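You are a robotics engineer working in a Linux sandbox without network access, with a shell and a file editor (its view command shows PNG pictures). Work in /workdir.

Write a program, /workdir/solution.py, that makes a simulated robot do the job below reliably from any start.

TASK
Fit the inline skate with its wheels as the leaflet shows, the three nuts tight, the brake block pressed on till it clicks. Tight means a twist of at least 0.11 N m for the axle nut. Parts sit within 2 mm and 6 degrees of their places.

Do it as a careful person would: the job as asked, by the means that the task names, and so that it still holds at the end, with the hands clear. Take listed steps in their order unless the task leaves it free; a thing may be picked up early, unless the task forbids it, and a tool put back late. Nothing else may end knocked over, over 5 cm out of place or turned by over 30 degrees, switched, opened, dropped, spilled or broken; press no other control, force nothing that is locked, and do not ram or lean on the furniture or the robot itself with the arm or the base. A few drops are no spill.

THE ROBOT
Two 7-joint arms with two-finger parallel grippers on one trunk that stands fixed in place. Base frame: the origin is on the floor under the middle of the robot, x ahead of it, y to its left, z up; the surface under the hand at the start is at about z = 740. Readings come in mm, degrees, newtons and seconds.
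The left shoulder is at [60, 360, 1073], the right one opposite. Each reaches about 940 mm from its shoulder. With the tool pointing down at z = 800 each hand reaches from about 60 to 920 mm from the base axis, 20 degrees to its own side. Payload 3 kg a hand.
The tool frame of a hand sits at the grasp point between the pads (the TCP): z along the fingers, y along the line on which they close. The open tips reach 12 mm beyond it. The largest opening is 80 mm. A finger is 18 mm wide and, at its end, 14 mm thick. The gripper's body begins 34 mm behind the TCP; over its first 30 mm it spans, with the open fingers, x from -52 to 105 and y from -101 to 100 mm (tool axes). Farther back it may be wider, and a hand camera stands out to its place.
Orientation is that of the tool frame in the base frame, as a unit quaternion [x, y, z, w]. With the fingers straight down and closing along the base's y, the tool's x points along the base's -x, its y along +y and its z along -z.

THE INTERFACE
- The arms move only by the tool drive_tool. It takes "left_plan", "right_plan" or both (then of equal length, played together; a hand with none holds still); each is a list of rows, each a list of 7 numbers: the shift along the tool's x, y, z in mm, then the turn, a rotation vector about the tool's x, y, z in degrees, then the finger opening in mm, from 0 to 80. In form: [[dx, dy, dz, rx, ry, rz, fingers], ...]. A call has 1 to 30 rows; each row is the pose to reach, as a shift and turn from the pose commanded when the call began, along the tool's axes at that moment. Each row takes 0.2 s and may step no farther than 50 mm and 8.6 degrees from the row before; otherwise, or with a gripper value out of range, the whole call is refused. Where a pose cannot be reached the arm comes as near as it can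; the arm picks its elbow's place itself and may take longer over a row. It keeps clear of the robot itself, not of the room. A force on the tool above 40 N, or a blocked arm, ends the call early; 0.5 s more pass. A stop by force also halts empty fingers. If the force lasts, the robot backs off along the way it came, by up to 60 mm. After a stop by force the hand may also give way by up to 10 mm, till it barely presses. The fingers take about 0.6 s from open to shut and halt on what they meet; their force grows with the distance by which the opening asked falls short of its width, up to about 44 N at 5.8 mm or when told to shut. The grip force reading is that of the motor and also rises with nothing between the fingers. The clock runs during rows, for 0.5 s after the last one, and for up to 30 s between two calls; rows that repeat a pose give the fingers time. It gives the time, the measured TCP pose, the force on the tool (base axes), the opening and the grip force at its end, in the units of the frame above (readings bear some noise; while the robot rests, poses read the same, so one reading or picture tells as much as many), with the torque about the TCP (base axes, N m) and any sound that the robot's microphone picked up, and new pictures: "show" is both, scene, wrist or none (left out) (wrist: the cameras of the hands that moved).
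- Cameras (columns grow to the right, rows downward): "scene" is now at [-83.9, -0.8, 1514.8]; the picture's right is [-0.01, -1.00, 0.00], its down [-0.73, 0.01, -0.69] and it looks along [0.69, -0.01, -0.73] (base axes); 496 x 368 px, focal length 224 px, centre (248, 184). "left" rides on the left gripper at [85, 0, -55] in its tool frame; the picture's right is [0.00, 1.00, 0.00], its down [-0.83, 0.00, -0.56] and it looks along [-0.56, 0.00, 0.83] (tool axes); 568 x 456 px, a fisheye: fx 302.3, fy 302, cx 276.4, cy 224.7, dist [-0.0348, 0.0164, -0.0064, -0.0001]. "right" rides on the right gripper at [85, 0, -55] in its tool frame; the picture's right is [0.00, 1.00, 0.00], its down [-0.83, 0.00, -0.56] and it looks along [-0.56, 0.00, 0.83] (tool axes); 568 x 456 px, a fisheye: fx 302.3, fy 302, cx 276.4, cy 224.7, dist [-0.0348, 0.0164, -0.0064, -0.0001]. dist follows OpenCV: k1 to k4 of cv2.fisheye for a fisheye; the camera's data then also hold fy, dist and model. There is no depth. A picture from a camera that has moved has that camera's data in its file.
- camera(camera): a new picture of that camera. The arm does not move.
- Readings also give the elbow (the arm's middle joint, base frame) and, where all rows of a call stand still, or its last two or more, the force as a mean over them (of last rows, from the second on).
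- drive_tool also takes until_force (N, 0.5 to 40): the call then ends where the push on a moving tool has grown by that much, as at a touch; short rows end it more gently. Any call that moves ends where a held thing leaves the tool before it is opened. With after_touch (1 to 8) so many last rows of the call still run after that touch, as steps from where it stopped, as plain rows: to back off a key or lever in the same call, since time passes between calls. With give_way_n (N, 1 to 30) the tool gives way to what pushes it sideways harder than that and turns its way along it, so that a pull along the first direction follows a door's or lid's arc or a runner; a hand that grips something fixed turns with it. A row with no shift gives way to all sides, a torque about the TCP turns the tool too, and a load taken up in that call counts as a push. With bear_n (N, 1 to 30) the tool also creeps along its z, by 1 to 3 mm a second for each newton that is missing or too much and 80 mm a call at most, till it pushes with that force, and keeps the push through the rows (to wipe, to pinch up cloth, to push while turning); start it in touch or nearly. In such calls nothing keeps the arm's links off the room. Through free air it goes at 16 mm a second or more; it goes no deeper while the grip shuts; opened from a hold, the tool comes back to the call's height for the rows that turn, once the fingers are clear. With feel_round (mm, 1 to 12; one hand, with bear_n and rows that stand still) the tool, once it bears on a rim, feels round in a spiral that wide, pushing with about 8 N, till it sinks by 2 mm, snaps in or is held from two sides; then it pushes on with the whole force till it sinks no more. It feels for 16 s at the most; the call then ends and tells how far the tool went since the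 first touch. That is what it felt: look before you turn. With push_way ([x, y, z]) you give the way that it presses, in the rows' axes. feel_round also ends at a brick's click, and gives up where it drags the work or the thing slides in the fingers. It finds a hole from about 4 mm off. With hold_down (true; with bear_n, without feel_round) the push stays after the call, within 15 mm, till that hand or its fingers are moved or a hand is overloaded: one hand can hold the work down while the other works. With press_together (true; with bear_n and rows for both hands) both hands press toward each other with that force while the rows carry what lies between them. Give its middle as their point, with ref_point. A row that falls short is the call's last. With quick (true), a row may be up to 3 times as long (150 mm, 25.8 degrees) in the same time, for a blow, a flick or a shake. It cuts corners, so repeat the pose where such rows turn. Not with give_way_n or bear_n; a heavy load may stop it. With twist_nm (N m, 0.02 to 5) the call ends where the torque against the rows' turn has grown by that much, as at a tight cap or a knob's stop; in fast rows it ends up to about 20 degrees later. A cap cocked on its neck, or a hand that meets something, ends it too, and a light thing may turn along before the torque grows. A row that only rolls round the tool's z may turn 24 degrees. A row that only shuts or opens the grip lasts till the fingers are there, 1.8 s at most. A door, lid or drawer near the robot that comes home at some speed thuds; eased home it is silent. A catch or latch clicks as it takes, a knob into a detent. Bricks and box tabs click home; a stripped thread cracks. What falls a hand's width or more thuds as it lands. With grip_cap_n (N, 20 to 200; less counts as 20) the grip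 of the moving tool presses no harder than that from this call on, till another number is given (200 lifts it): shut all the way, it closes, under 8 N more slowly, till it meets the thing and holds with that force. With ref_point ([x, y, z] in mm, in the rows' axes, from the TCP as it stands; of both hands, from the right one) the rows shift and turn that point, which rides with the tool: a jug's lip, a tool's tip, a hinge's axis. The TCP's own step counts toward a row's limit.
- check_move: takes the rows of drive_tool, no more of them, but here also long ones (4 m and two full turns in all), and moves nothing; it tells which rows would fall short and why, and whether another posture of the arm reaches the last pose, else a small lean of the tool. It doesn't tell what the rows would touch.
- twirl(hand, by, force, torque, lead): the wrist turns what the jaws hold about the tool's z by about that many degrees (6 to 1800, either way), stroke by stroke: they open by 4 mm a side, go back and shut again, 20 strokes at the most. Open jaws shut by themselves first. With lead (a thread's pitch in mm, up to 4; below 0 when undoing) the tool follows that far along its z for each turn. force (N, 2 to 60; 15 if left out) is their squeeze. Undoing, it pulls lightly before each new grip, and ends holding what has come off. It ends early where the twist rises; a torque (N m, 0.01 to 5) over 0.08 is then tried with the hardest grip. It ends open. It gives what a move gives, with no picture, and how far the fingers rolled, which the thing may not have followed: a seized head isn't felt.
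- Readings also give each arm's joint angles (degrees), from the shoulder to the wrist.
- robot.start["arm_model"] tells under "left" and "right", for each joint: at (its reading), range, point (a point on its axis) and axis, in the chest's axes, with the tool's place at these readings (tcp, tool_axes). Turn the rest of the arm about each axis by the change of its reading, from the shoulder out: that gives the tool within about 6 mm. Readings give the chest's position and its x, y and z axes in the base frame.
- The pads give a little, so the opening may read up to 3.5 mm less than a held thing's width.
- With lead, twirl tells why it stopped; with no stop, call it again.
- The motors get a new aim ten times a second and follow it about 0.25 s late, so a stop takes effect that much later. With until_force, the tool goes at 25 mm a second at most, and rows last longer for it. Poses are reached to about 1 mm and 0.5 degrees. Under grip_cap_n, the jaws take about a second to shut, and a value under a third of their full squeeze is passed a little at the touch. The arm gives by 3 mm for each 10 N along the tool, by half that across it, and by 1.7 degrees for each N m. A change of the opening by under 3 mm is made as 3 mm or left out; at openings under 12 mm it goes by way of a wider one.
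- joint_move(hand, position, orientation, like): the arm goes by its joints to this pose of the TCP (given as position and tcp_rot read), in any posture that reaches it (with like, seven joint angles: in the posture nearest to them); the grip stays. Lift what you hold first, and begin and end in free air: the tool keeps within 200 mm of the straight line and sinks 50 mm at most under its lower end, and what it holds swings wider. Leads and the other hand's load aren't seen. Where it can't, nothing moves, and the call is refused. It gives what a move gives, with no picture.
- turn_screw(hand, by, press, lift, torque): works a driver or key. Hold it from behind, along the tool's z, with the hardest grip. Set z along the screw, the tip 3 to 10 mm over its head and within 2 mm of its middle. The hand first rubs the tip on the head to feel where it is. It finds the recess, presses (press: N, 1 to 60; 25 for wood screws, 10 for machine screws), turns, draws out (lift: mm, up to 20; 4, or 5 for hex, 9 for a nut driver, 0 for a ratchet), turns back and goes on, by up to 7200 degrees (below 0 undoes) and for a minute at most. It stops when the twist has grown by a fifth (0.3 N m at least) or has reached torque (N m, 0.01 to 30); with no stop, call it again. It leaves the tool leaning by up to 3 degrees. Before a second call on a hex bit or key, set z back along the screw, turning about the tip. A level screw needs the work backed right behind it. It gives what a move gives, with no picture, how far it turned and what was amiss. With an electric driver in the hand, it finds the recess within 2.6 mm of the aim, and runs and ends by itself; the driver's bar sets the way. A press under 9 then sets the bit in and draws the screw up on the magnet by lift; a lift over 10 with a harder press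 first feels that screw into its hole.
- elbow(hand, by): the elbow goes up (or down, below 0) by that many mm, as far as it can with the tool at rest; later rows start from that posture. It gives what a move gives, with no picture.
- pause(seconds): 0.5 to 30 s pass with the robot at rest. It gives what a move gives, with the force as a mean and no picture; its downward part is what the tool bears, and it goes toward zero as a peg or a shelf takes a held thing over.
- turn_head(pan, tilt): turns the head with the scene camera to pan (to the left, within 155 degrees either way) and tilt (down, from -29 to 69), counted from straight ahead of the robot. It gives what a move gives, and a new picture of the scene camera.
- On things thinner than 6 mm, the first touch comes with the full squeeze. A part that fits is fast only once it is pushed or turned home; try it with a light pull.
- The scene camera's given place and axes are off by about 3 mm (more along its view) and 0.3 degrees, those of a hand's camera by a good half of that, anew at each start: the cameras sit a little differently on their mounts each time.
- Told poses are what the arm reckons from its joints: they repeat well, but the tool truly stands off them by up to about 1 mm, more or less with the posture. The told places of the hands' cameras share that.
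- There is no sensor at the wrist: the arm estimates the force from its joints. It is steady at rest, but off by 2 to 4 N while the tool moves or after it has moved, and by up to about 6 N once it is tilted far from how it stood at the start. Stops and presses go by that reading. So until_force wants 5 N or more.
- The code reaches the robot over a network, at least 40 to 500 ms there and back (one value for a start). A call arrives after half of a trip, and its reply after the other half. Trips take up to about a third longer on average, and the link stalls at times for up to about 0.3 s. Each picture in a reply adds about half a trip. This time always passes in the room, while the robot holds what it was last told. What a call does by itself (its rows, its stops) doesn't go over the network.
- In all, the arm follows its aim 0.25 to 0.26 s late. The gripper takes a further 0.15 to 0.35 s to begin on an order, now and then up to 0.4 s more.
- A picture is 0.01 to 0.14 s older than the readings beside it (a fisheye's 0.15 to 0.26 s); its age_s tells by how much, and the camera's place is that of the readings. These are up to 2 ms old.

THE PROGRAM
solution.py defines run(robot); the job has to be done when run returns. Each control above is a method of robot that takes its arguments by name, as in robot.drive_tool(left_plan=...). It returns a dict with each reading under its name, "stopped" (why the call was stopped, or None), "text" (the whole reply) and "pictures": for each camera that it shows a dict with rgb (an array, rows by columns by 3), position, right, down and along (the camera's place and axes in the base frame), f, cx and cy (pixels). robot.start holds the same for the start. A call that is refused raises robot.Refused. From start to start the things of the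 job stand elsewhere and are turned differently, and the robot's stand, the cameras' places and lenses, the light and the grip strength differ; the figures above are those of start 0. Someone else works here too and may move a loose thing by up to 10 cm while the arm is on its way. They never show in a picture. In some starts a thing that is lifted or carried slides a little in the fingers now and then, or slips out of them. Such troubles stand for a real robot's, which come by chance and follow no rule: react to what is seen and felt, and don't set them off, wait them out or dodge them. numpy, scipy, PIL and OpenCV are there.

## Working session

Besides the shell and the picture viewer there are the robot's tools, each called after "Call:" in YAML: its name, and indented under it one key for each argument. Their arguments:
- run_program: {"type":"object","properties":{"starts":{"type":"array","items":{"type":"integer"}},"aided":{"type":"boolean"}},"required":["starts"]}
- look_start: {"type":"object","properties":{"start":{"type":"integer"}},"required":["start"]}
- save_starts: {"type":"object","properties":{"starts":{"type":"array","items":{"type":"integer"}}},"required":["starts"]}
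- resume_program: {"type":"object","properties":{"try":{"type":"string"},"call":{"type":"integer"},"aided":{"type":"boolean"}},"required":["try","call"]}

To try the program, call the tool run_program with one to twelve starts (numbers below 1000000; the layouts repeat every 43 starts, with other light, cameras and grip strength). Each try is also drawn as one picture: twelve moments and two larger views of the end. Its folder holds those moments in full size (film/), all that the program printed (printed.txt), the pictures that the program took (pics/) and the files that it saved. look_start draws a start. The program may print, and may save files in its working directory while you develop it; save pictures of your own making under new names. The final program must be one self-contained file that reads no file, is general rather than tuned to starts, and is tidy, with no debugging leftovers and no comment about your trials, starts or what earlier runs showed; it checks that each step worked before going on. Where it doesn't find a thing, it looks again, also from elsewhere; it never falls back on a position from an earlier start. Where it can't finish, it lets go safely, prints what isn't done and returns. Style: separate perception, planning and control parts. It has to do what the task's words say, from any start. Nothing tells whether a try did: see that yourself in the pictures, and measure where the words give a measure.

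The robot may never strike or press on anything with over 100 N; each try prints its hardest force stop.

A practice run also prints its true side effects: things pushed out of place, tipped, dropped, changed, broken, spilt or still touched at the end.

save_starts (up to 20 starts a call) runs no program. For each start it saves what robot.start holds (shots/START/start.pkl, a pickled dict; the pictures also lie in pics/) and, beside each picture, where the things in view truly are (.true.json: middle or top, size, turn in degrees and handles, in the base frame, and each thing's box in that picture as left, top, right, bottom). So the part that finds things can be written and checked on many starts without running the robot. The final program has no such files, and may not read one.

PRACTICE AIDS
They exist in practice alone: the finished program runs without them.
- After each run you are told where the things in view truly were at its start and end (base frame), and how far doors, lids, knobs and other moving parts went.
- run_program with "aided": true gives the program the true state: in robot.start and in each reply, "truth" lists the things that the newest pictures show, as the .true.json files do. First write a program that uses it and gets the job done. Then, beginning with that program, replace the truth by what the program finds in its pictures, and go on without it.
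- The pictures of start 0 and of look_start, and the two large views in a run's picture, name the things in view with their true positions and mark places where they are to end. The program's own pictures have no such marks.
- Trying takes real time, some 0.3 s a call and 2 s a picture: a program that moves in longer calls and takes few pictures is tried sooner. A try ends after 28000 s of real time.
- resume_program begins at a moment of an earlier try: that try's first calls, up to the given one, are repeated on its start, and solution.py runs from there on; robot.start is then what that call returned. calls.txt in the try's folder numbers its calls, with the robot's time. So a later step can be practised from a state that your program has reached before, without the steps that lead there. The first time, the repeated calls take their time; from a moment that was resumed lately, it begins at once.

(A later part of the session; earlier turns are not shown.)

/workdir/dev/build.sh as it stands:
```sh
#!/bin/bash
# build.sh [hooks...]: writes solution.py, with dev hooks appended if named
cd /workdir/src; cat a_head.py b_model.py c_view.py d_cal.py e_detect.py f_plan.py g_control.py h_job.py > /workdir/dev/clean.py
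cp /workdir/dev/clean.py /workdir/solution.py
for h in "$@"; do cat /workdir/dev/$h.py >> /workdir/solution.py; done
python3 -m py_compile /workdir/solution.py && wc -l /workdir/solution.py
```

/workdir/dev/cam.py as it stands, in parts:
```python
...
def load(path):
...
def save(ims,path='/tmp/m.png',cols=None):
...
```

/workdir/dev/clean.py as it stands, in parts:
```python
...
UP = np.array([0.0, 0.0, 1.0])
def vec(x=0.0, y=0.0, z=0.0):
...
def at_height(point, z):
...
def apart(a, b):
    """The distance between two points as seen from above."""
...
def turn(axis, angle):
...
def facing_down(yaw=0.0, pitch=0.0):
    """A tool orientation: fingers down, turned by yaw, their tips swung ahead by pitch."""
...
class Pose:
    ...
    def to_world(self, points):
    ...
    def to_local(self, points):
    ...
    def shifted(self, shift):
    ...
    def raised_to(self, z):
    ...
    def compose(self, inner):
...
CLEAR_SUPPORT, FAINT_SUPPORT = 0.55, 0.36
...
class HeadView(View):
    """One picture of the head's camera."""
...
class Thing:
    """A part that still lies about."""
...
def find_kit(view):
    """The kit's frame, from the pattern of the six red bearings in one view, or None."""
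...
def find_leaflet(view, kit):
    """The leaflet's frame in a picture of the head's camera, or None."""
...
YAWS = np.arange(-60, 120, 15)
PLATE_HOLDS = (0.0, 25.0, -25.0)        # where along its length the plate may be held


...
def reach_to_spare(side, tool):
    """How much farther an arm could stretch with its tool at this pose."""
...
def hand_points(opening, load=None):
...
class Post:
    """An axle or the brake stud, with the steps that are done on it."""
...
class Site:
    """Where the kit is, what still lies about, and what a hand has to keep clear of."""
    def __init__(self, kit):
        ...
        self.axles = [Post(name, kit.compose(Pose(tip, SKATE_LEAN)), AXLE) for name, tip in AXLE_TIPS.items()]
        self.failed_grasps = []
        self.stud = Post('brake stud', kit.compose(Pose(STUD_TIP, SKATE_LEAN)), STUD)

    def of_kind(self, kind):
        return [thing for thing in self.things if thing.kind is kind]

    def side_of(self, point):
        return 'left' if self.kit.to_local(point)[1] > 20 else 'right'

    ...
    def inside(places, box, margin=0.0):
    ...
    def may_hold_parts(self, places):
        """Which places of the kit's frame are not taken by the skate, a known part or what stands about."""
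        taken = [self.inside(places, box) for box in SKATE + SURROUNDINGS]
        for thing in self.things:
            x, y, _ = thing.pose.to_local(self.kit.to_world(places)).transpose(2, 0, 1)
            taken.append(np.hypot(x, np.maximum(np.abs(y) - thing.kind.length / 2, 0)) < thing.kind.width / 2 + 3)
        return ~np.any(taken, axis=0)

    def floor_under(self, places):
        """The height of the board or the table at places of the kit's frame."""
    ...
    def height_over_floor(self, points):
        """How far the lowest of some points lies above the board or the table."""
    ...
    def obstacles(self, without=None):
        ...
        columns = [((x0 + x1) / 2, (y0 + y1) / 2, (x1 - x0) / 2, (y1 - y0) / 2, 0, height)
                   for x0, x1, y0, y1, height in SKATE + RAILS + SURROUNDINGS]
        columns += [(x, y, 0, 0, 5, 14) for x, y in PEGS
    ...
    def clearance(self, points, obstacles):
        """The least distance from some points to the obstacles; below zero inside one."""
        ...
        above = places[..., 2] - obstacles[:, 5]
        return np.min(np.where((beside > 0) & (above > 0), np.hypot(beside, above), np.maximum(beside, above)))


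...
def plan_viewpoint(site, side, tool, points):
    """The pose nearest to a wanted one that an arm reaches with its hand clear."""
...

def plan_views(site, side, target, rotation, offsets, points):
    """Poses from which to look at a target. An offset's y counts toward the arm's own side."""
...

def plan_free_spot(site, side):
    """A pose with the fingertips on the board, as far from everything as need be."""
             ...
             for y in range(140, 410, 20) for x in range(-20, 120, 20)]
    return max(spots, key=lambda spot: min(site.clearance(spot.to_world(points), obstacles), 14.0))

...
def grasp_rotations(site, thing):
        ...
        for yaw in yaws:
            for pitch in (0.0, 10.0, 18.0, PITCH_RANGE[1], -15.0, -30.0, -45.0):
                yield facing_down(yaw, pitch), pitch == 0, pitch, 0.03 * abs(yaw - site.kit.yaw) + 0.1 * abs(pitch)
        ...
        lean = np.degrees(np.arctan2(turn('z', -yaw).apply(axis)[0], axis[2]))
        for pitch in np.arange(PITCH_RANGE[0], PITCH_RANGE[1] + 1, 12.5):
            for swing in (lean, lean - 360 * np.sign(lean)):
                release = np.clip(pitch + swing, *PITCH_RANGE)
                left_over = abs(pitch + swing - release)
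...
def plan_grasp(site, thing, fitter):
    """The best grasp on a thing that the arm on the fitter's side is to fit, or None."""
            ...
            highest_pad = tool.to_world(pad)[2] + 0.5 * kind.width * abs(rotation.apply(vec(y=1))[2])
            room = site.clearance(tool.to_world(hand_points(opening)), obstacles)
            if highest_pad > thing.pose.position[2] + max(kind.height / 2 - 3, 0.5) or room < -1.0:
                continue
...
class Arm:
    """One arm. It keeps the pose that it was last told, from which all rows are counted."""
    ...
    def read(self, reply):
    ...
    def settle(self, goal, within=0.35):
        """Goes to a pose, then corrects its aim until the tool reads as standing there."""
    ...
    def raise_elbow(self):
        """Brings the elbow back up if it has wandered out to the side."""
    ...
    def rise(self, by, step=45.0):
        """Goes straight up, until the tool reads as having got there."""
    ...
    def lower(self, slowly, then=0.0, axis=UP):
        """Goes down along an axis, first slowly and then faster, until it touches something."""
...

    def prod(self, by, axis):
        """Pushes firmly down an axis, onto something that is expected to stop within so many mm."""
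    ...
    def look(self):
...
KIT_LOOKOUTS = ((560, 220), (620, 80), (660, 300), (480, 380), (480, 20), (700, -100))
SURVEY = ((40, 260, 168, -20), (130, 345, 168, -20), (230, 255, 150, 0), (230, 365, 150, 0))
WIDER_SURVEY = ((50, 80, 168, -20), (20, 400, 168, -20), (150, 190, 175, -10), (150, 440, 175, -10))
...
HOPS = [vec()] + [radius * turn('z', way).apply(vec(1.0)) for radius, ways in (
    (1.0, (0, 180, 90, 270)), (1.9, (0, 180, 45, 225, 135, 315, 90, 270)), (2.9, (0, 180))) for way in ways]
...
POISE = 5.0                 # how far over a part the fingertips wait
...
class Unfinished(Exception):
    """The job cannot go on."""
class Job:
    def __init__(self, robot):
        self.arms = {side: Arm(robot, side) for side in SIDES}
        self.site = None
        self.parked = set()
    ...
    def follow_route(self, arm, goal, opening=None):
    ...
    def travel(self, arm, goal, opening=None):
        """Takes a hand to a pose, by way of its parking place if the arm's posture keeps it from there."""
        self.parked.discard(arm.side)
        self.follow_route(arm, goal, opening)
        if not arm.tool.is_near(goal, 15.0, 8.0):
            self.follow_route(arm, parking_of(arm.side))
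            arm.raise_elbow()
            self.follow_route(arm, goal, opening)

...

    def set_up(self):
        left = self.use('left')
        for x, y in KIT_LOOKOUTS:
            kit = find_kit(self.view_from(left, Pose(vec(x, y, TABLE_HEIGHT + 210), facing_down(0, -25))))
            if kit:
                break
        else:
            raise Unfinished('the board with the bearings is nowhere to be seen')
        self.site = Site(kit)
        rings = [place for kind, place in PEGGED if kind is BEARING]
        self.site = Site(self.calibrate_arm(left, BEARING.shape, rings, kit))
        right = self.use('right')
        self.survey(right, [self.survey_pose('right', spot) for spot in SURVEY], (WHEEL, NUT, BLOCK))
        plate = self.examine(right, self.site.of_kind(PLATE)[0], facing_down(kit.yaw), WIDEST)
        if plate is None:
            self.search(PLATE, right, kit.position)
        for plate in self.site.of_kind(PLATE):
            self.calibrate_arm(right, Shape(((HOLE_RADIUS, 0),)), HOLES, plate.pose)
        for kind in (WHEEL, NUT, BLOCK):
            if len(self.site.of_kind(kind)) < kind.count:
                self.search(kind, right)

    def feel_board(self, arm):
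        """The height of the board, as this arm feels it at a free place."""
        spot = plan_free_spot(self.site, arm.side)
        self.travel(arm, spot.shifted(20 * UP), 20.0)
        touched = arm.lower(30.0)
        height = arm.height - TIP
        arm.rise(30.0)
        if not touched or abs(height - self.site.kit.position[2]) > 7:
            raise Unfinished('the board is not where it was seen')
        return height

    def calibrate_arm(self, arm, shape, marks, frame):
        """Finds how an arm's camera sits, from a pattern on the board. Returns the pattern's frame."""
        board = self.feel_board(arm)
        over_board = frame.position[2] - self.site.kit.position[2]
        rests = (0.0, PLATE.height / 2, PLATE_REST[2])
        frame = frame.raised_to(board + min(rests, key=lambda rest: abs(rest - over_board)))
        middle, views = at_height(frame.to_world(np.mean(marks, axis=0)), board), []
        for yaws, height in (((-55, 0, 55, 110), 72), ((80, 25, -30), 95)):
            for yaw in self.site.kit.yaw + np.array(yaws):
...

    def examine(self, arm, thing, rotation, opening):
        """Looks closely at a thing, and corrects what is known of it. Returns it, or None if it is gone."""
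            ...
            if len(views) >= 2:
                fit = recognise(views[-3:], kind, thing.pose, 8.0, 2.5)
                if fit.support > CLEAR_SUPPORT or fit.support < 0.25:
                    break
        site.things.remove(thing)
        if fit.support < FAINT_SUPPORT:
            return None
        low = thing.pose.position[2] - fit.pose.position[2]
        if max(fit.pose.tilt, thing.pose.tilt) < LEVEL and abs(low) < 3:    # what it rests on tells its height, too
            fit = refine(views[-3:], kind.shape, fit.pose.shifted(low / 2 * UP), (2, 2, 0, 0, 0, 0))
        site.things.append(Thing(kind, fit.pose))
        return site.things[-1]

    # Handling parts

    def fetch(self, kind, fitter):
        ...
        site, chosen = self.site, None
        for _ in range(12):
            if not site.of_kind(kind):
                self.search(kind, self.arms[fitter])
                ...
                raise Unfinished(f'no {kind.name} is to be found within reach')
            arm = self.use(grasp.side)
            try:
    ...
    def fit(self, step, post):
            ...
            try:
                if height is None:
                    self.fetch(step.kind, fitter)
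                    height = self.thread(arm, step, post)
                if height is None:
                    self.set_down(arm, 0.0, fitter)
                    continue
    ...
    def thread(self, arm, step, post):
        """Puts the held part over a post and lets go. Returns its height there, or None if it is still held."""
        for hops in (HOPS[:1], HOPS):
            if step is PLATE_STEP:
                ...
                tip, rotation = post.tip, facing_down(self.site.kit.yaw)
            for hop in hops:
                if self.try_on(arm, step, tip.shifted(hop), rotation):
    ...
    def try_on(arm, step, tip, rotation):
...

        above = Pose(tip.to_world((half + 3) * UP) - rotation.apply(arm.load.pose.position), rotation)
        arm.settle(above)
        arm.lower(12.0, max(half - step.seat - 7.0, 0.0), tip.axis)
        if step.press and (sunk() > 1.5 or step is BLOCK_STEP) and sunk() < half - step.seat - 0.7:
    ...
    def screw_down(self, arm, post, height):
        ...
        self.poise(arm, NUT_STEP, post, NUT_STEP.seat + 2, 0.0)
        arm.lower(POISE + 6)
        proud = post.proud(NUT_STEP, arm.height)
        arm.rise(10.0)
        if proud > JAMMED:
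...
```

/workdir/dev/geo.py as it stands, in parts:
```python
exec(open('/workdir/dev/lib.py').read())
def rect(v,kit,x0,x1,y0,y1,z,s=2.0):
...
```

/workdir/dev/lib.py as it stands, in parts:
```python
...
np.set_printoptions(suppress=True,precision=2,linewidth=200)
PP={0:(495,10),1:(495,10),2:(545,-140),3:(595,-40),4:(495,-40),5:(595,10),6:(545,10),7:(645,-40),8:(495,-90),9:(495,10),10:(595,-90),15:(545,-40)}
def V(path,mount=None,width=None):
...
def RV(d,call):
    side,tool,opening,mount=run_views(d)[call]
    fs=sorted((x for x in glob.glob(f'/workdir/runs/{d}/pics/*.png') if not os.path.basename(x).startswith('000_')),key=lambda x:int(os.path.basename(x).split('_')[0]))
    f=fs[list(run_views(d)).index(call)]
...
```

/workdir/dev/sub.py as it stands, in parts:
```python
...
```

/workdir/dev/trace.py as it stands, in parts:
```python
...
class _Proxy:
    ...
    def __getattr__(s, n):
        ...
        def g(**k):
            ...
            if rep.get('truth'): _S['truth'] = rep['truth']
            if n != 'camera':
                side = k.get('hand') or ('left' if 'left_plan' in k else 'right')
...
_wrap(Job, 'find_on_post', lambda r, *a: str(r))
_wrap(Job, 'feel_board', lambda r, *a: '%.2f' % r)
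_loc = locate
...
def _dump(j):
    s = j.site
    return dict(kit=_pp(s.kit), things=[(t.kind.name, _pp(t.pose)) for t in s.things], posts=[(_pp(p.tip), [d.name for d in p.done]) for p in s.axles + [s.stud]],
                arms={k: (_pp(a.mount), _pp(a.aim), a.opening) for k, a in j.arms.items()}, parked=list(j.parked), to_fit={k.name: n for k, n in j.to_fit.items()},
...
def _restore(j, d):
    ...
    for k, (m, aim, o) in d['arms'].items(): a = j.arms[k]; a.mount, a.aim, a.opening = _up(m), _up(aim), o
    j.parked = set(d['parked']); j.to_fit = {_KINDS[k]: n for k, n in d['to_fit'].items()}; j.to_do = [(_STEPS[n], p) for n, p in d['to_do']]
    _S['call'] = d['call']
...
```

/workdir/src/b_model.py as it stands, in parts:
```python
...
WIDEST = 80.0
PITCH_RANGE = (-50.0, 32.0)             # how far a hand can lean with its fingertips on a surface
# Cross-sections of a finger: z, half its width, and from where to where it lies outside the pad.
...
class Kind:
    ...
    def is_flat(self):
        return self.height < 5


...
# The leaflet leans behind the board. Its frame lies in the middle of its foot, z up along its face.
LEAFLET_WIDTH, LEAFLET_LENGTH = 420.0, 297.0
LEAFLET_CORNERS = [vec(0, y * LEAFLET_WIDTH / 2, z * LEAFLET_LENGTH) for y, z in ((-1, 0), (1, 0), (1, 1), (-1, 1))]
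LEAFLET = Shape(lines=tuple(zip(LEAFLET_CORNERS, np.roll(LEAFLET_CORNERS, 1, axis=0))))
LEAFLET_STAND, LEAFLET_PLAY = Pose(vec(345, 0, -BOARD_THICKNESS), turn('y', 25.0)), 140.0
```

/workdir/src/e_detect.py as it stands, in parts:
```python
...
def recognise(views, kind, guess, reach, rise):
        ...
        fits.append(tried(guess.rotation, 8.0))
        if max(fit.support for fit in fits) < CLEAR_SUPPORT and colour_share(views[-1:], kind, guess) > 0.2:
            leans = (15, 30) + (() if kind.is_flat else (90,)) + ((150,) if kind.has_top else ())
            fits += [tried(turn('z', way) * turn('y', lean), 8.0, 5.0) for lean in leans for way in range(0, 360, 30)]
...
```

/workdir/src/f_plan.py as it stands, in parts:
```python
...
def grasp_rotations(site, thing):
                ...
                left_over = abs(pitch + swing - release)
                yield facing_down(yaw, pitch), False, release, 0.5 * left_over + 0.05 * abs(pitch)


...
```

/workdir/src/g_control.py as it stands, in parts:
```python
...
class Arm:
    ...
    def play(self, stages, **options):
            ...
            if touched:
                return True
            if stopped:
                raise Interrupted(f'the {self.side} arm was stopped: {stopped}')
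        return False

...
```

```bash
cd /workdir && python3 - <<'E'
exec(open('/workdir/dev/sub.py').read())
sub('src/b_model.py',[
("LEAFLET_WIDTH, LEAFLET_LENGTH = 420.0, 297.0","LEAFLET_WIDTH, LEAFLET_LENGTH = 434.0, 300.0"),
("LEAFLET_STAND, LEAFLET_PLAY = Pose(vec(345, 0, -BOARD_THICKNESS), turn('y', 25.0)), 140.0",
 "LEAFLET_STAND = Pose(vec(345, 0, -BOARD_THICKNESS), turn('y', 35.0))\nLEAFLET_PLAY, LEAFLET_MARGIN = 140.0, 30.0      # how far aside it may stand, and how far to keep from its face"),
("PITCH_RANGE = (-50.0, 32.0)             # how far a hand can lean with its fingertips on a surface",
 "PITCHES = (0, 10, 18, 25, 32, -12, -25, -38, -50)       # leans that leave the fingertips lowest"),
])
sub('src/f_plan.py',[
("PLATE_HOLDS = (0.0, 25.0, -25.0)        # where along its length the plate may be held\n",
 "PLATE_HOLDS = (0.0, 25.0, -25.0)        # where along its length the plate may be held\n"
 "LANE = vec(42, -175, 50), vec(42, 200, 50)      # parts are carried along here, in front of the skate\n"),
("""        self.failed_grasps = []
        self.stud = Post('brake stud', kit.compose(Pose(STUD_TIP, SKATE_LEAN)), STUD)
""","""        self.stud = Post('brake stud', kit.compose(Pose(STUD_TIP, SKATE_LEAN)), STUD)
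        self.leaflet, self.leaflet_play = kit.compose(LEAFLET_STAND), LEAFLET_PLAY
        self.failed_grasps = []
        self.doubts = []        # places where a part seemed to lie, but could not be taken
"""),
("""    def side_of(self, point):""","""    def doubt(self, thing):
        self.things.remove(thing)
        self.doubts.append(thing.pose.position)

    def side_of(self, point):"""),
(("""        taken = [self.inside(places, box) for box in SKATE + SURROUNDINGS]""","""            taken.append(np.hypot(x"""),
"""        points = self.kit.to_world(places)
        taken = [self.inside(places, box) for box in SKATE + BASKET] + [self.from_leaflet(points) < 0]
        if self.doubts:
            taken.append(sum(np.linalg.norm((points - doubt)[..., :2], axis=-1) < 15 for doubt in self.doubts) > 1)
        for thing in self.things:
            x, y, _ = thing.pose.to_local(points).transpose(2, 0, 1)
"""),
("""    def floor_under(self, places):""",'''    def from_leaflet(self, points):
        """How far some points lie from the leaflet and the room behind it."""
        x, y, z = np.moveaxis(self.leaflet.to_local(points), -1, 0)
        return np.max([-x - LEAFLET_MARGIN, np.abs(y) - LEAFLET_WIDTH / 2 - self.leaflet_play,
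                       z - LEAFLET_LENGTH - LEAFLET_MARGIN], axis=0)

    def floor_under(self, places):'''),
("in SKATE + RAILS + SURROUNDINGS]","in SKATE + RAILS + BASKET]"),
("""        return np.min(np.where((beside > 0) & (above > 0), np.hypot(beside, above), np.maximum(beside, above)))
""","""        distances = np.where((beside > 0) & (above > 0), np.hypot(beside, above), np.maximum(beside, above))
        return min(distances.min(), self.from_leaflet(points).min())
"""),
("""def plan_views(site""",'''def plan_lane(site, side, start, goal, load):
    """Waypoints that take a load round the front of the skate rather than over the boot."""
    ends = np.clip(site.kit.to_local([start.position, goal.position]), *LANE)
    if apart(start.position, goal.position) < 90 or np.allclose(*ends):
        return []
    return [plan_viewpoint(site, side, Pose(place, goal.rotation), hand_points(0.0, load))
            for place in site.kit.to_world(ends)]


def over_tip(load, tip, rotation, gap):
    """The tool's pose that holds a load with this gap over the tip of a post."""
    return Pose(tip.to_world((load.kind.height / 2 + gap) * UP) - rotation.apply(load.pose.position), rotation)


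def plan_views(site'''),
(("def plan_free_spot(site, side):","    return max(spots"),'''def plan_free_spot(site):
    """A pose with the fingertips on the left half of the board, as far from everything as need be."""
    obstacles, points = site.obstacles(), hand_points(20.0)
    spots = [Pose(site.kit.to_world(vec(x, y, TIP)), facing_down(site.kit.yaw))
             for y in range(140, 410, 20) for x in range(-20, 120, 20)]
'''),
("for pitch in (0.0, 10.0, 18.0, PITCH_RANGE[1], -15.0, -30.0, -45.0):","for pitch in PITCHES:"),
("for pitch in np.arange(PITCH_RANGE[0], PITCH_RANGE[1] + 1, 12.5):","for pitch in PITCHES:"),
("np.clip(pitch + swing, *PITCH_RANGE)","np.clip(pitch + swing, min(PITCHES), max(PITCHES))"),
("""            room = site.clearance(tool.to_world(hand_points(opening)), obstacles)
""","""            room = min(site.clearance(tool.to_world(hand_points(opening)), obstacles),
                       site.height_over_floor(tool.to_world(HAND_BODY)))
"""),
])
sub('src/g_control.py',[
("""    def prod(self, by, axis):""",'''    def feel(self, depth):
        """Goes down until two touches agree. Returns the tool's height there, or None if it meets nothing."""
        lowest, last = self.height - depth, np.inf
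        for _ in range(6):
            if self.height < lowest + 1 or not self.lower(self.height - lowest):
                break
            if abs(self.height - last) < 0.7:
                return self.height
            last = self.height
            self.rise(4.0)
        return None

    def prod(self, by, axis):'''),
])
sub('src/h_job.py',[
("SURVEY = ((40,","HEAD_POSES = ((0, 42), (-12, 36), (12, 48))\nSURVEY = ((40,"),
("""        self.arms = {side: Arm(robot, side) for side in SIDES}
""","""        self.robot = robot
        self.arms = {side: Arm(robot, side) for side in SIDES}
"""),
("""        self.parked.discard(arm.side)
        self.follow_route(arm, goal, opening)
""","""        self.parked.discard(arm.side)
        for waypoint in plan_lane(self.site, arm.side, arm.aim, goal, arm.load) if arm.load else ():
            self.follow_route(arm, waypoint)
            arm.raise_elbow()
        self.follow_route(arm, goal, opening)
"""),
(("    def set_up(self):","        for yaws, height in"),'''    def set_up(self):
        left = self.use('left')
        self.site = Site(self.look_for_kit(left))
        board = self.feel_surface(left, plan_free_spot(self.site))
        rings = [place for kind, place in PEGGED if kind is BEARING]
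        self.site = Site(self.calibrate_arm(left, BEARING.shape, rings, self.site.kit.raised_to(board)))
        right = self.use('right')
        self.look_for_leaflet()
        self.calibrate_on_plate(right)
        self.survey(right, [self.survey_pose('right', spot) for spot in SURVEY], (WHEEL, NUT, BLOCK))
        for kind in (WHEEL, NUT, BLOCK):
            self.search(kind, right)

    def look_for_kit(self, arm):
        for x, y in KIT_LOOKOUTS:
            kit = find_kit(self.view_from(arm, Pose(vec(x, y, TABLE_HEIGHT + 210), facing_down(0, -25))))
            if kit:
                return kit
        raise Unfinished('the board with the bearings is nowhere to be seen')

    def look_for_leaflet(self):
        """Narrows the room that is left for the leaflet down to where it stands."""
        for pan, tilt in HEAD_POSES:
            picture = self.robot.turn_head(pan=pan, tilt=tilt)['pictures']['scene']
            leaflet = find_leaflet(HeadView(picture), self.site.kit)
            if leaflet:
                self.site.leaflet, self.site.leaflet_play = leaflet, 10.0
                return

    def feel_surface(self, arm, spot):
        """The height of a surface, as an arm feels it near a pose that should put its fingertips on it."""
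        self.travel(arm, spot.shifted(20 * UP), 20.0)
        height = arm.feel(34.0)
        arm.rise(30.0)
        if height is None:
            raise Unfinished('a surface is not where it was seen')
        return height - TIP

    def calibrate_on_plate(self, arm):
        """Finds how an arm's camera sits, from the holes of the plate."""
        site, plate = self.site, None
        for _ in range(3):
            for thing in site.of_kind(PLATE):
                plate = self.examine(arm, thing, facing_down(site.kit.yaw), WIDEST, 8.0)
            if plate:
                break
            self.search(PLATE, arm, site.kit.position)
            self.use(arm.side)
        else:
            raise Unfinished('the plate is nowhere to be seen')
        top = self.feel_surface(arm, Pose(plate.pose.to_world(UP * (TIP + PLATE.height / 2)), facing_down(site.kit.yaw)))
        pose = self.calibrate_arm(arm, Shape(((HOLE_RADIUS, 0),)), HOLES, plate.pose.raised_to(top - PLATE.height / 2))
        site.things[site.things.index(plate)] = Thing(PLATE, pose)

    def calibrate_arm(self, arm, shape, marks, frame):
        """Finds how an arm's camera sits, from a pattern at a known height. Returns the pattern's frame."""
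        middle, views = at_height(frame.to_world(np.mean(marks, axis=0)), self.site.kit.position[2]), []
'''),
("def examine(self, arm, thing, rotation, opening):","def examine(self, arm, thing, rotation, opening, rise=2.5):"),
("thing.pose, 8.0, 2.5)","thing.pose, 8.0, rise)"),
("""        site.things.remove(thing)
        if fit.support < FAINT_SUPPORT:
            return None
        low""","""        if fit.support < FAINT_SUPPORT:
            site.doubt(thing)
            return None
        low"""),
("""        site.things.append(Thing(kind, fit.pose))
        return site.things[-1]

    # Handling""","""        site.things.remove(thing)
        site.things.append(Thing(kind, fit.pose))
        return site.things[-1]

    # Handling"""),
(("""        for _ in range(12):
            if not site.of_kind(kind):""","            arm = self.use(grasp.side)"),'''        site.doubts.clear()
        for _ in range(14):
            if not site.of_kind(kind):
                self.search(kind, self.arms[fitter])
            if not site.of_kind(kind):
                raise Unfinished(f'no {kind.name} is to be found within reach')
            options = [(plan_grasp(site, thing, fitter), thing) for thing in site.of_kind(kind)]
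            grasp, thing = min((option for option in options if option[0]),
                               key=lambda option: (option[1] is not chosen, option[0].cost), default=options[0])
            if grasp is None:
                site.doubt(thing)
                self.search(kind, self.arms[fitter], thing.pose.position)
                continue
'''),
("""                if height is None:
                    self.fetch(step.kind, fitter)
""","""                if height is None:
                    if step is not PLATE_STEP:
                        self.sight_post(self.use(fitter), post)
                    self.fetch(step.kind, fitter)
"""),
(("""        for hops in (HOPS[:1], HOPS):""","            for hop in hops:"),'''        rotation = facing_down(self.site.kit.yaw)
        for hops in (HOPS[:1], HOPS):
            if step is PLATE_STEP:
                tip, rotation = self.line_up_plate(arm)
            elif hops is HOPS:
                self.check_load(arm, self.sight_post(arm, post))
                tip = post.tip
            else:
                tip = post.tip
                self.travel(arm, over_tip(arm.load, tip, rotation, 15.0))
                if abs(arm.width - arm.load.width) > 0.35:
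                    self.check_load(arm, [arm.look()])
'''),
("""        above = Pose(tip.to_world((half + 3) * UP) - rotation.apply(arm.load.pose.position), rotation)
        arm.settle(above)
""","""        arm.settle(over_tip(arm.load, tip, rotation, 3.0))
"""),
("""        arm.lower(POISE + 6)
        proud = post.proud(NUT_STEP, arm.height)
""","""        proud = post.proud(NUT_STEP, arm.feel(POISE + 6) or arm.height)
"""),
])
sub('dev/trace.py',[
("            if n != 'camera':","            if n not in ('camera', 'turn_head'):"),
("_wrap(Job, 'feel_board', lambda r, *a: '%.2f' % r)","_wrap(Job, 'feel_surface', lambda r, *a: '%.2f' % r)\n_wrap(_G, 'find_leaflet', lambda r, *a: r and (_rel(r.position).tolist(), round(r.yaw, 1)) or 'FAILED')"),
("return dict(kit=_pp(s.kit), things","return dict(kit=_pp(s.kit), leaflet=(_pp(s.leaflet), s.leaflet_play), things"),
("    j.parked = set(d['parked']);","    if 'leaflet' in d: s.leaflet, s.leaflet_play = _up(d['leaflet'][0]), d['leaflet'][1]\n    j.parked = set(d['parked']);"),
])
sub('dev/lib.py',[
("if not os.path.basename(x).startswith('000_'))","if not os.path.basename(x).startswith('000_') and 'scene' not in os.path.basename(x))"),
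("    return s\n","    if 'leaflet' in st: s.leaflet,s.leaflet_play=_up(st['leaflet'][0]),st['leaflet'][1]\n    return s\n"),
("15:(545,-40)}","15:(545,-40),11:(495,-90),19:(495,-90),12:(495,-40),16:(495,-40),17:(495,-40),13:(595,10),18:(545,10),14:(495,-140)}"),
])
E
dev/build.sh trace; python3 -m pyflakes dev/clean.py 2>&1 | head; grep -n "PITCH_RANGE\|SURROUNDINGS" src/*.py
```

```text
1814 /workdir/solution.py
python3.13: No module named pyflakes
```

```bash
cd /workdir && python3 - <<'E'
exec(open('/workdir/dev/sub.py').read())
sub('src/g_control.py',[
("Returns the tool's height there, or None if it meets nothing.","Tells whether it then rests on something."),
("""                return self.height
            last = self.height
            self.rise(4.0)
        return None""","""                return True
            last = self.height
            self.rise(4.0)
        return False"""),
])
sub('src/h_job.py',[
("""        height = arm.feel(34.0)
        arm.rise(30.0)
        if height is None:
            raise Unfinished('a surface is not where it was seen')
        return height - TIP
""","""        touched = arm.feel(34.0)
        height = arm.height - TIP
        arm.rise(30.0)
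        if not touched:
            raise Unfinished('a surface is not where it was seen')
        return height
"""),
("""        proud = post.proud(NUT_STEP, arm.feel(POISE + 6) or arm.height)
""","""        arm.feel(POISE + 6)
        proud = post.proud(NUT_STEP, arm.height)
"""),
])
E
dev/build.sh trace
cat > /tmp/r1.py <<'E'
exec(open('/workdir/dev/lib.py').read())
for d in sorted(os.listdir('/workdir/runs')):
    if d[:3] not in ('024','025','027'): continue
    k=int(d.split('start')[1]); P=PP[k%43]
    vs=run_views(d); calls=[list(vs)[0]]+([29] if d=='027_start143' else [])
    for c in calls:
        t=time.time(); kit=find_kit(RV(d,c))
        v=HeadView(cam.load(glob.glob(f'/workdir/runs/{d}/pics/000_scene.png')[0])) if glob.glob(f'/workdir/runs/{d}/pics/000_scene.png') else None
        lf=v and find_leaflet(v,Pose(vec(*P,752)))
        print(d[4:],c,kit and ((kit.position[:2]-P).round(),round(kit.yaw)),'%.1fs'%(time.time()-t), lf and ((lf.position[:2]-P).round(),round(lf.yaw)))
E
python3 /tmp/r1.py
```

```text
1816 /workdir/solution.py
start43 3 (array([-2., -3.]), 0) 1.0s (array([377., -73.]), 4)
start44 3 (array([-2., -2.]), 0) 0.9s (array([364.,   7.]), -4)
start47 3 (array([-1.,  1.]), 0) 1.0s (array([369.,  46.]), -6)
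start50 3 (array([-3., -1.]), 0) 0.8s (array([379.,  36.]), 3)
start53 3 (array([-3., -1.]), 0) 0.8s (array([386., -22.]), -1)
start58 3 (array([-3.,  0.]), 0) 0.9s (array([370.,  68.]), 6)
start100 3 (array([ 1., -3.]), 0) 0.8s (array([355.,  -1.]), 3)
start101 3 (array([-1., -1.]), 0) 0.9s (array([370.,  76.]), 6)
start86 3 (array([-1.,  2.]), 0) 0.9s (array([372., -80.]), 4)
start88 3 (array([-1.,  1.]), 0) 0.8s (array([367., -20.]), 0)
start89 3 (array([1., 0.]), 0) 0.8s (array([399., -86.]), 0)
start90 3 (array([-4., -1.]), 0) 0.8s (array([365.,  41.]), -4)
start91 3 (array([-2.,  0.]), 0) 0.8s (array([355.,  39.]), 0)
start93 3 (array([-4.,  2.]), 0) 0.7s (array([365.,  38.]), 1)
start94 3 (array([-1.,  1.]), 0) 0.9s (array([372., -60.]), 4)
start96 3 (array([-2., -0.]), 0) 0.8s (array([363., -27.]), 0)
start130 3 (array([-1., -1.]), 0) 0.9s (array([364.,   8.]), -4)
start131 3 (array([-0.,  1.]), 0) 0.8s (array([374., -10.]), 0)
start132 3 (array([-0.,  1.]), 0) 0.8s (array([389., -75.]), 1)
start133 3 (array([-1.,  0.]), 0) 0.9s (array([355.,  38.]), -6)
start134 3 (array([-2.,  0.]), 0) 0.8s (array([354.,  45.]), -1)
start136 3 (array([ 1., -0.]), 0) 0.7s (array([379.,  45.]), 0)
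start137 3 (array([1., 1.]), 0) 0.9s (array([368., -56.]), 3)
start139 3 (array([-1., -0.]), 0) 0.8s (array([376., -21.]), 0)
start143 3 (array([-1.,  0.]), 0) 0.8s (array([367.,  -9.]), 3)
start143 29 (array([1., 1.]), 0) 0.8s (array([367.,  -9.]), 3)
start144 3 (array([1., 0.]), 0) 0.8s (array([364.,  71.]), 4)
start179 3 (array([-1., -2.]), 0) 0.7s (array([373.,  39.]), 1)
start182 3 (array([-2.,  1.]), 0) 0.8s (array([376., -20.]), 0)
```

```bash
cd /workdir && cat > /tmp/r2.py <<'E'
exec(open('/workdir/dev/lib.py').read())
ds=[d for d in sorted(os.listdir('/workdir/runs')) if d[:3] in ('025','027') and d!='027_start143']
for d in ds[int(sys.argv[1])::2]:
    k=int(d.split('start')[1]); st=states(d)[0]; old=site_of(st); site=Site(old.kit)
    lf=find_leaflet(HeadView(cam.load(f'/workdir/runs/{d}/pics/000_scene.png')),site.kit); site.leaflet,site.leaflet_play=lf,10.
    vs=run_views(d); calls=[c for c in vs if vs[c][0]=='right'][:4]
    views=[RV(d,c).remounted(_up(st['arms']['right'][0])) for c in calls]
    out=[]
    for kind in (WHEEL,NUT,BLOCK):
        f=detect(views,kind,site,kind.count); site.things+=f
        ref=old.of_kind(kind)
        out.append(kind.name[:3]+' '+' '.join('%s%s'%('%.0f'%min(apart(t.pose.position,r.pose.position) for r in ref),'/t%.0f'%t.pose.tilt if t.pose.tilt>4 else '') for t in f))
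    print(d[4:],k%43,' | '.join(out),flush=True)
E
(python3 /tmp/r2.py 0 > /tmp/o0 2>&1 &  python3 /tmp/r2.py 1 > /tmp/o1 2>&1; wait); cat /tmp/o0 /tmp/o1
```

```text
start100 14 whe 1 2 2 | nut 2 2 1 | bra 2
start86 0 whe 1 1 1 | nut 1 1 1 | bra 1
start89 3 whe 0 0 0 | nut 0 0 1 | bra 0
start91 5 whe 1 1 2 | nut 1 1 3 | bra 2
start94 8 whe 1 2 1 | nut 2 2 1 | bra 1
start130 1 whe 0 1 1 | nut 0 0 1/t180 | bra 0
start132 3 whe 2 2 2 | nut 2 3 2 | bra 3
start134 5 whe 1 1 1 | nut 1 1 1 | bra 1
start137 8 whe 2 2 2 | nut 2 2 2 | bra 2
start144 15 whe 1 0 1 | nut 1 1 1/t180 | bra 1
start182 10 whe 2 2 2 | nut 3 3 2 | bra 2
start101 15 whe 1 1 1 | nut 1 1 1/t180 | bra 1
start88 2 whe 2 2 2 | nut 2 2 2 | bra 2
start90 4 whe 2 2/t28 2 | nut 2 1 2 | bra 1
start93 7 whe 2 2 2 | nut 2 1 2 | bra 2
start96 10 whe 3 3 2 | nut 2 2 3 | bra 2
start131 2 whe 1 1 1 | nut 1 1 2 | bra 1
start133 4 whe 3/t29 2 2 | nut 3 3 3 | bra 3
start136 7 whe 1 1 1 | nut 1 1 1 | bra 1
start139 10 whe 3 3 2 | nut 2 2 3 | bra 2
start179 7 whe 1 1 1 | nut 1 1 2 | bra 2
```

```bash
cd /workdir && cat > /tmp/r3.py <<'E'
exec(open('/workdir/dev/lib.py').read())
import re
# all close examinations of the block: re-run recognise on the same views
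for d in sorted(os.listdir('/workdir/runs')):
    if d[:3] not in ('024','025','027'): continue
    L=open(f'/workdir/runs/{d}/log.txt').read().splitlines(); vs=run_views(d); st=states(d)
    if not st: continue
    kit=_up(st[-1]['kit'])
    for l in L:
        m=re.match(r'\[(\d+) \d+s\] recognise brake block views (\d) \[(.*?)\] tilt ([\d.]+) sup ([\d.]+).*?(tilt \d+)? *(\(.*)?$',l)
        if m and int(m[1])>100 and float(m[5])>0.3:
            c=int(m[1]); calls=[x for x in vs if x<=c][-int(m[2]):]
            views=[RV(d,x) for x in calls]; p=kit.to_world(np.array(m[3].split(),float))
            if np.linalg.norm(views[-1].tool.position-p)>110: continue
            f=recognise(views,BLOCK,Pose(p),8,2.5)
            print(d[4:],c,'old tilt',m[4],'true',m[6],'new %.0f sup %.2f'%(f.pose.tilt,f.support),flush=True)
E
python3 /tmp/r3.py
```

```text
start44 682 old tilt 0.0 true tilt 0 new 0 sup 0.72Traceback (most recent call last):
  File "/tmp/r3.py", line 6, in <module>
    L=open(f'/workdir/runs/{d}/log.txt').read().splitlines(); vs=run_views(d); st=states(d)
                                                                                  ~~~~~~^^^
  File "<string>", line 52, in states
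FileNotFoundError: [Errno 2] No such file or directory: '/workdir/runs/024_start47/states.pkl'
```

```bash
cd /workdir && sed -i "s/    if d\[:3\] not in ('024','025','027'): continue/    if d[:3] not in ('025','027'): continue/" /tmp/r3.py && python3 /tmp/r3.py
cat > /tmp/r4.py <<'E'
exec(open('/workdir/dev/lib.py').read())
for d in ('027_start136','027_start179','027_start144','027_start130','027_start132'):
    st=states(d)[-1]; site=site_of(st)
    lf=find_leaflet(HeadView(cam.load(f'/workdir/runs/{d}/pics/000_scene.png')),site.kit); site.leaflet,site.leaflet_play=lf,10.
    print(d,st['call'],st['to_do'][0])
    for t in site.things:
        if t.kind in (NUT,BLOCK):
            g=plan_grasp(site,t,'right')
            print('  ',t.kind.name,site.kit.to_local(t.pose.position).round(),round(t.pose.tilt),g and (g.side,round(heading_of(g.tool.rotation)),round(180-g.tool.tilt),g.opening,g.exact,g.release,round(g.cost,1),round(reach_to_spare(g.side,g.tool)),round(site.clearance(g.tool.to_world(hand_points(g.opening)),site.obstacles(t)),1),round(site.height_over_floor(g.tool.to_world(HAND_BODY)),1)))
E
python3 /tmp/r4.py
```

```text
start91 698 old tilt 0.0 true tilt 0 new 0 sup 0.73
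start91 715 old tilt 0.0 true tilt 0 new 0 sup 0.85
start94 675 old tilt 0.0 true tilt 0 new 0 sup 0.74
start131 696 old tilt 0.0 true tilt 0 new 0 sup 0.78
start132 668 old tilt 179.5 true tilt 0 new 0 sup 0.71
start132 684 old tilt 92.5 true tilt 88 new 0 sup 0.31
start132 699 old tilt 0.0 true tilt 180 new 180 sup 0.83
start132 850 old tilt 0.0 true tilt 180 new 179 sup 0.78
start132 1002 old tilt 0.0 true tilt 180 new 180 sup 0.79
start132 1149 old tilt 0.0 true tilt 180 new 179 sup 0.75
start132 1296 old tilt 0.0 true tilt 180 new 180 sup 0.77
start132 1434 old tilt 0.0 true tilt 180 new 180 sup 0.81
start133 632 old tilt 0.0 true tilt 0 new 0 sup 0.83
start134 670 old tilt 0.0 true tilt 0 new 0 sup 0.68
start134 689 old tilt 0.0 true tilt 0 new 0 sup 0.80
start137 653 old tilt 0.0 true tilt 0 new 0 sup 0.70
start139 696 old tilt 0.0 true tilt 0 new 0 sup 0.63
start182 676 old tilt 0.0 true tilt 0 new 0 sup 0.74
027_start136 741 ('nut', 'heel axle')
   nut [ 280. -198.    8.] 0 ('right', 0, 32, 35.5, False, 32, np.float64(29.7), 14, np.float64(21.8), np.float64(11.1))
   brake block [  21. -247.   13.] 0 ('right', 45, 0, 48, np.True_, 0, np.float64(1.5), 191, np.float64(8.6), np.float64(60.5))
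027_start179 719 ('nut', 'heel axle')
   nut [ 281. -198.    8.] 0 ('right', 0, 32, 35.5, False, 32, np.float64(29.8), 12, np.float64(22.7), np.float64(11.1))
   brake block [  19. -247.   12.] 0 ('right', -45, 0, 48, np.True_, 0, np.float64(1.5), 192, np.float64(8.5), np.float64(60.5))
027_start144 603 ('nut', 'heel axle')
   nut [ 331. -268.   -4.] 180 ('right', -30, 25, 35.5, False, np.float64(-50.0), np.float64(79.3), 40, np.float64(13.5), np.float64(10.0))
   brake block [ 229. -279.   12.] 0 ('right', 0, 0, 48, np.True_, 0, np.float64(0.2), 87, np.float64(53.4), np.float64(60.5))
027_start130 470 ('washer', 'heel axle')
   nut [ 140. -246.    8.] 0 ('right', 0, 0, 35.5, np.True_, 0, np.float64(0.1), 212, np.float64(13.8), np.float64(52.0))
   nut [ 243. -313.    8.] 0 ('right', 0, 0, 35.5, np.True_, 0, np.float64(0.2), 121, np.float64(40.9), np.float64(52.0))
   nut [ 343. -343.   -4.] 180 ('right', 90, 32, 35.5, False, np.float64(-50.0), np.float64(77.0), 14, np.float64(35.6), np.float64(10.0))
   brake block [ 177. -305.   12.] 0 ('right', 0, 0, 48, np.True_, 0, np.float64(0.1), 187, np.float64(24.2), np.float64(60.5))
027_start132 663 ('brake block', 'brake stud')
   brake block [  75. -437.   12.] 180 ('right', -15, 32, 48, False, np.float64(-50.0), np.float64(75.7), 253, np.float64(40.3), np.float64(11.3))
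```

```bash
cd /workdir && cat > /tmp/r5.py <<'E'
exec(open('/workdir/dev/lib.py').read())
d='027_start132'; st=states(d)[-1]; kit=_up(st['kit']); vs=run_views(d)
calls=[x for x in vs if x<=684][-2:]; views=[RV(d,x) for x in calls]; p=kit.to_world(vec(80.7,-393.3,17))
print(calls,[colour_share([v],BLOCK,Pose(p)) for v in views])
for way in range(0,360,30):
    f=locate(views,BLOCK.shape,Pose(p,turn('z',way)*turn('y',90)),5,2.5,8,8); print(way,'%.2f %d tilt %.0f'%(f.support,f.runs,f.pose.tilt),f.pose.axis,block_is_reversed(views,f.pose))
    if way==0 or f.support>best.support: best=f
ims=[draw(v,BLOCK.shape,best.pose,half=80,s=3) for v in views]
ims+=[draw(replace_v,BLOCK.shape,best.pose,half=80,s=3,gam=1) for replace_v in [(lambda c:(setattr(c,'picture',dict(c.picture,rgb=np.dstack([c.colour_match(BLOCK)*255]*3).astype(np.uint8))),c)[1])(copy(v)) for v in views]]
cam.save(ims,cols=2)
E
python3 /tmp/r5.py
```

```text
[682, 684] [np.float64(0.275), np.float64(0.0)]
0 0.27 161 tilt 90 [ 1.    0.02 -0.01] True
30 0.67 162 tilt 88 [0.87 0.49 0.04] False
60 0.23 172 tilt 90 [ 0.52  0.86 -0.01] True
90 0.30 150 tilt 89 [0.01 1.   0.01] False
120 0.27 143 tilt 90 [-0.5   0.87 -0.  ] False
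150 0.27 138 tilt 91 [-0.86  0.51 -0.01] False
180 0.29 132 tilt 89 [-1.   -0.02  0.01] False
210 0.78 133 tilt 92 [-0.87 -0.49 -0.04] True
240 0.25 138 tilt 88 [-0.5  -0.86  0.03] False
270 0.29 151 tilt 91 [-0.02 -1.   -0.01] False
300 0.32 171 tilt 90 [ 0.48 -0.88  0.  ] False
330 0.21 158 tilt 90 [ 0.87 -0.5  -0.  ] True
```

View /tmp/m.png

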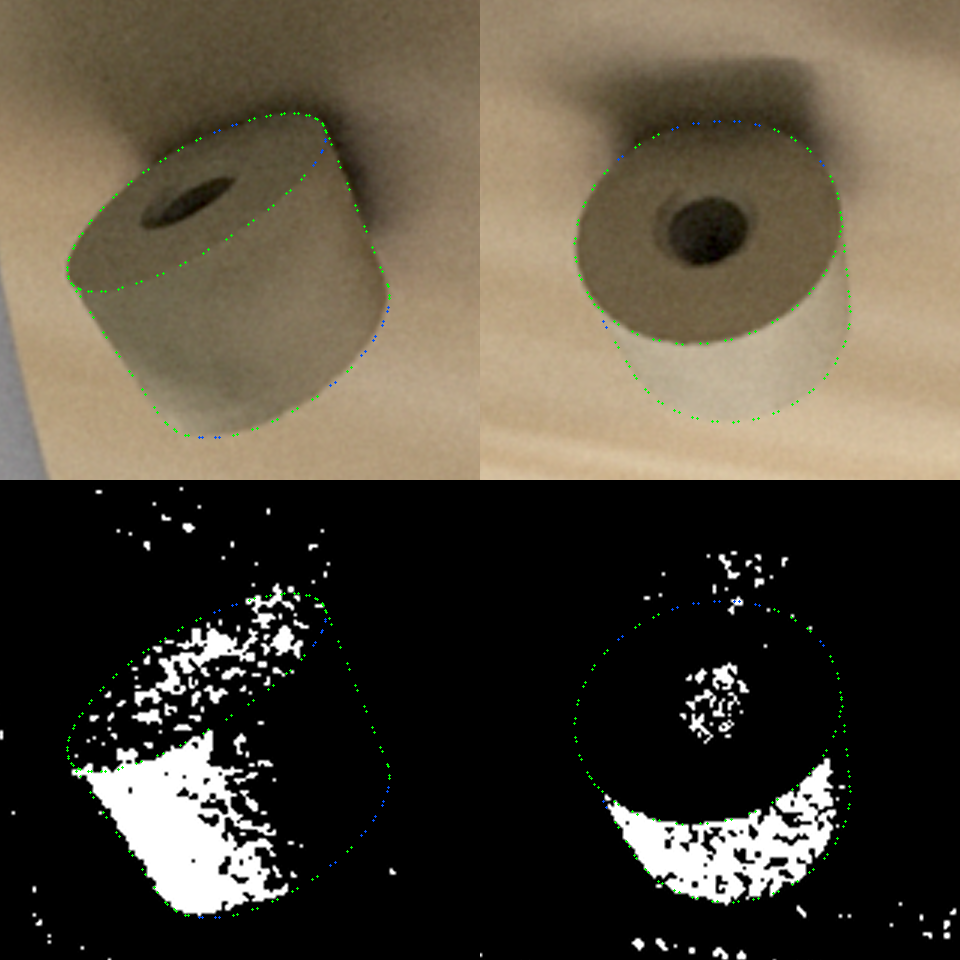

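```bash
cd /workdir && python3 - <<'E'
exec(open('/workdir/dev/sub.py').read())
sub('src/e_detect.py',[
("""        if max(fit.support for fit in fits) < CLEAR_SUPPORT and colour_share(views[-1:], kind, guess) > 0.2:
""","""        is_there = any(colour_share([view], kind, guess) > 0.2 for view in views)
        if is_there and max(fit.support for fit in fits) < CLEAR_SUPPORT:
"""),
])
sub('src/f_plan.py',[
("""                yield facing_down(yaw, pitch), False, release, 0.5 * left_over + 0.05 * abs(pitch)
""","""                cost = 0.5 * left_over + 0.05 * abs(pitch) + 0.03 * abs(yaw - site.kit.yaw)
                yield facing_down(yaw, pitch), False, release, cost
"""),
])
E
dev/build.sh trace; python3 /tmp/r4.py | grep " 180 "; python3 /tmp/r3.py | grep 684
cat > /tmp/r6.py <<'E'
exec(open('/workdir/dev/lib.py').read())
site=site_of(states('027_start133')[10]); print(states('027_start133')[10]['to_do'][0])
for kind,src,side in ((WASHER,vec(180,345,60),'left'),(WHEEL,vec(200,-300,58),'right'),(BLOCK,vec(200,-300,66),'right'),(BEARING,vec(0,215,60),'left')):
    load=Load(kind,Pose(vec(0,0,kind.grip),turn('y',180)),kind.width-2)
    post=site.stud if kind is BLOCK else site.axles[1]
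    start=Pose(site.kit.to_world(src),facing_down()); goal=over_tip(load,post.tip,facing_down(),15)
    t=time.time(); out=[]
    for w in plan_lane(site,side,start,goal,load)+[goal]:
        r=plan_route(site,start,w,hand_points(0,load)); start=w
        out.append([site.kit.to_local(p.position).round().astype(int).tolist() for p in r])
    print(kind.name,'%.2fs'%(time.time()-t),out)
E
python3 /tmp/r6.py
```

```text
1818 /workdir/solution.py
   nut [ 331. -268.   -4.] 180 ('right', -30, 25, 35.5, False, np.float64(-50.0), np.float64(80.2), 40, np.float64(13.5), np.float64(10.0))
   nut [ 343. -343.   -4.] 180 ('right', 15, 25, 35.5, False, np.float64(-50.0), np.float64(79.4), 88, np.float64(14.5), np.float64(10.0))
   brake block [  75. -437.   12.] 180 ('right', 0, 32, 48, False, np.float64(-50.0), np.float64(75.7), 252, np.float64(27.1), np.float64(11.3))
start132 684 old tilt 92.5 true tilt 88 new 88 sup 0.78
('upper bearing', 'toe axle')
washer 0.39s [[[180, 345, 98], [42, 200, 98], [42, 200, 50]], [[42, 200, 50], [42, -91, 50], [42, -91, 50]], [[42, -91, 110], [101, -91, 110], [101, -91, 107]]]
wheel 0.21s [[[200, -300, 62], [42, -175, 62], [42, -175, 50]], [[42, -175, 50], [32, -91, 70], [32, -91, 70]], [[32, -91, 106], [102, -91, 113], [102, -91, 113]]]
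brake block 0.51s [[[200, -300, 66], [42, -175, 62], [42, -175, 50]], [[42, -175, 98], [42, 128, 98], [42, 128, 50]], [[42, 128, 98], [98, 128, 98], [98, 128, 96]]]
bearing 0.20s [[[0, 215, 60], [42, 200, 50], [42, 200, 50]], [[42, 200, 50], [42, -91, 50], [42, -91, 50]], [[42, -91, 110], [101, -91, 110], [101, -91, 109]]]
```

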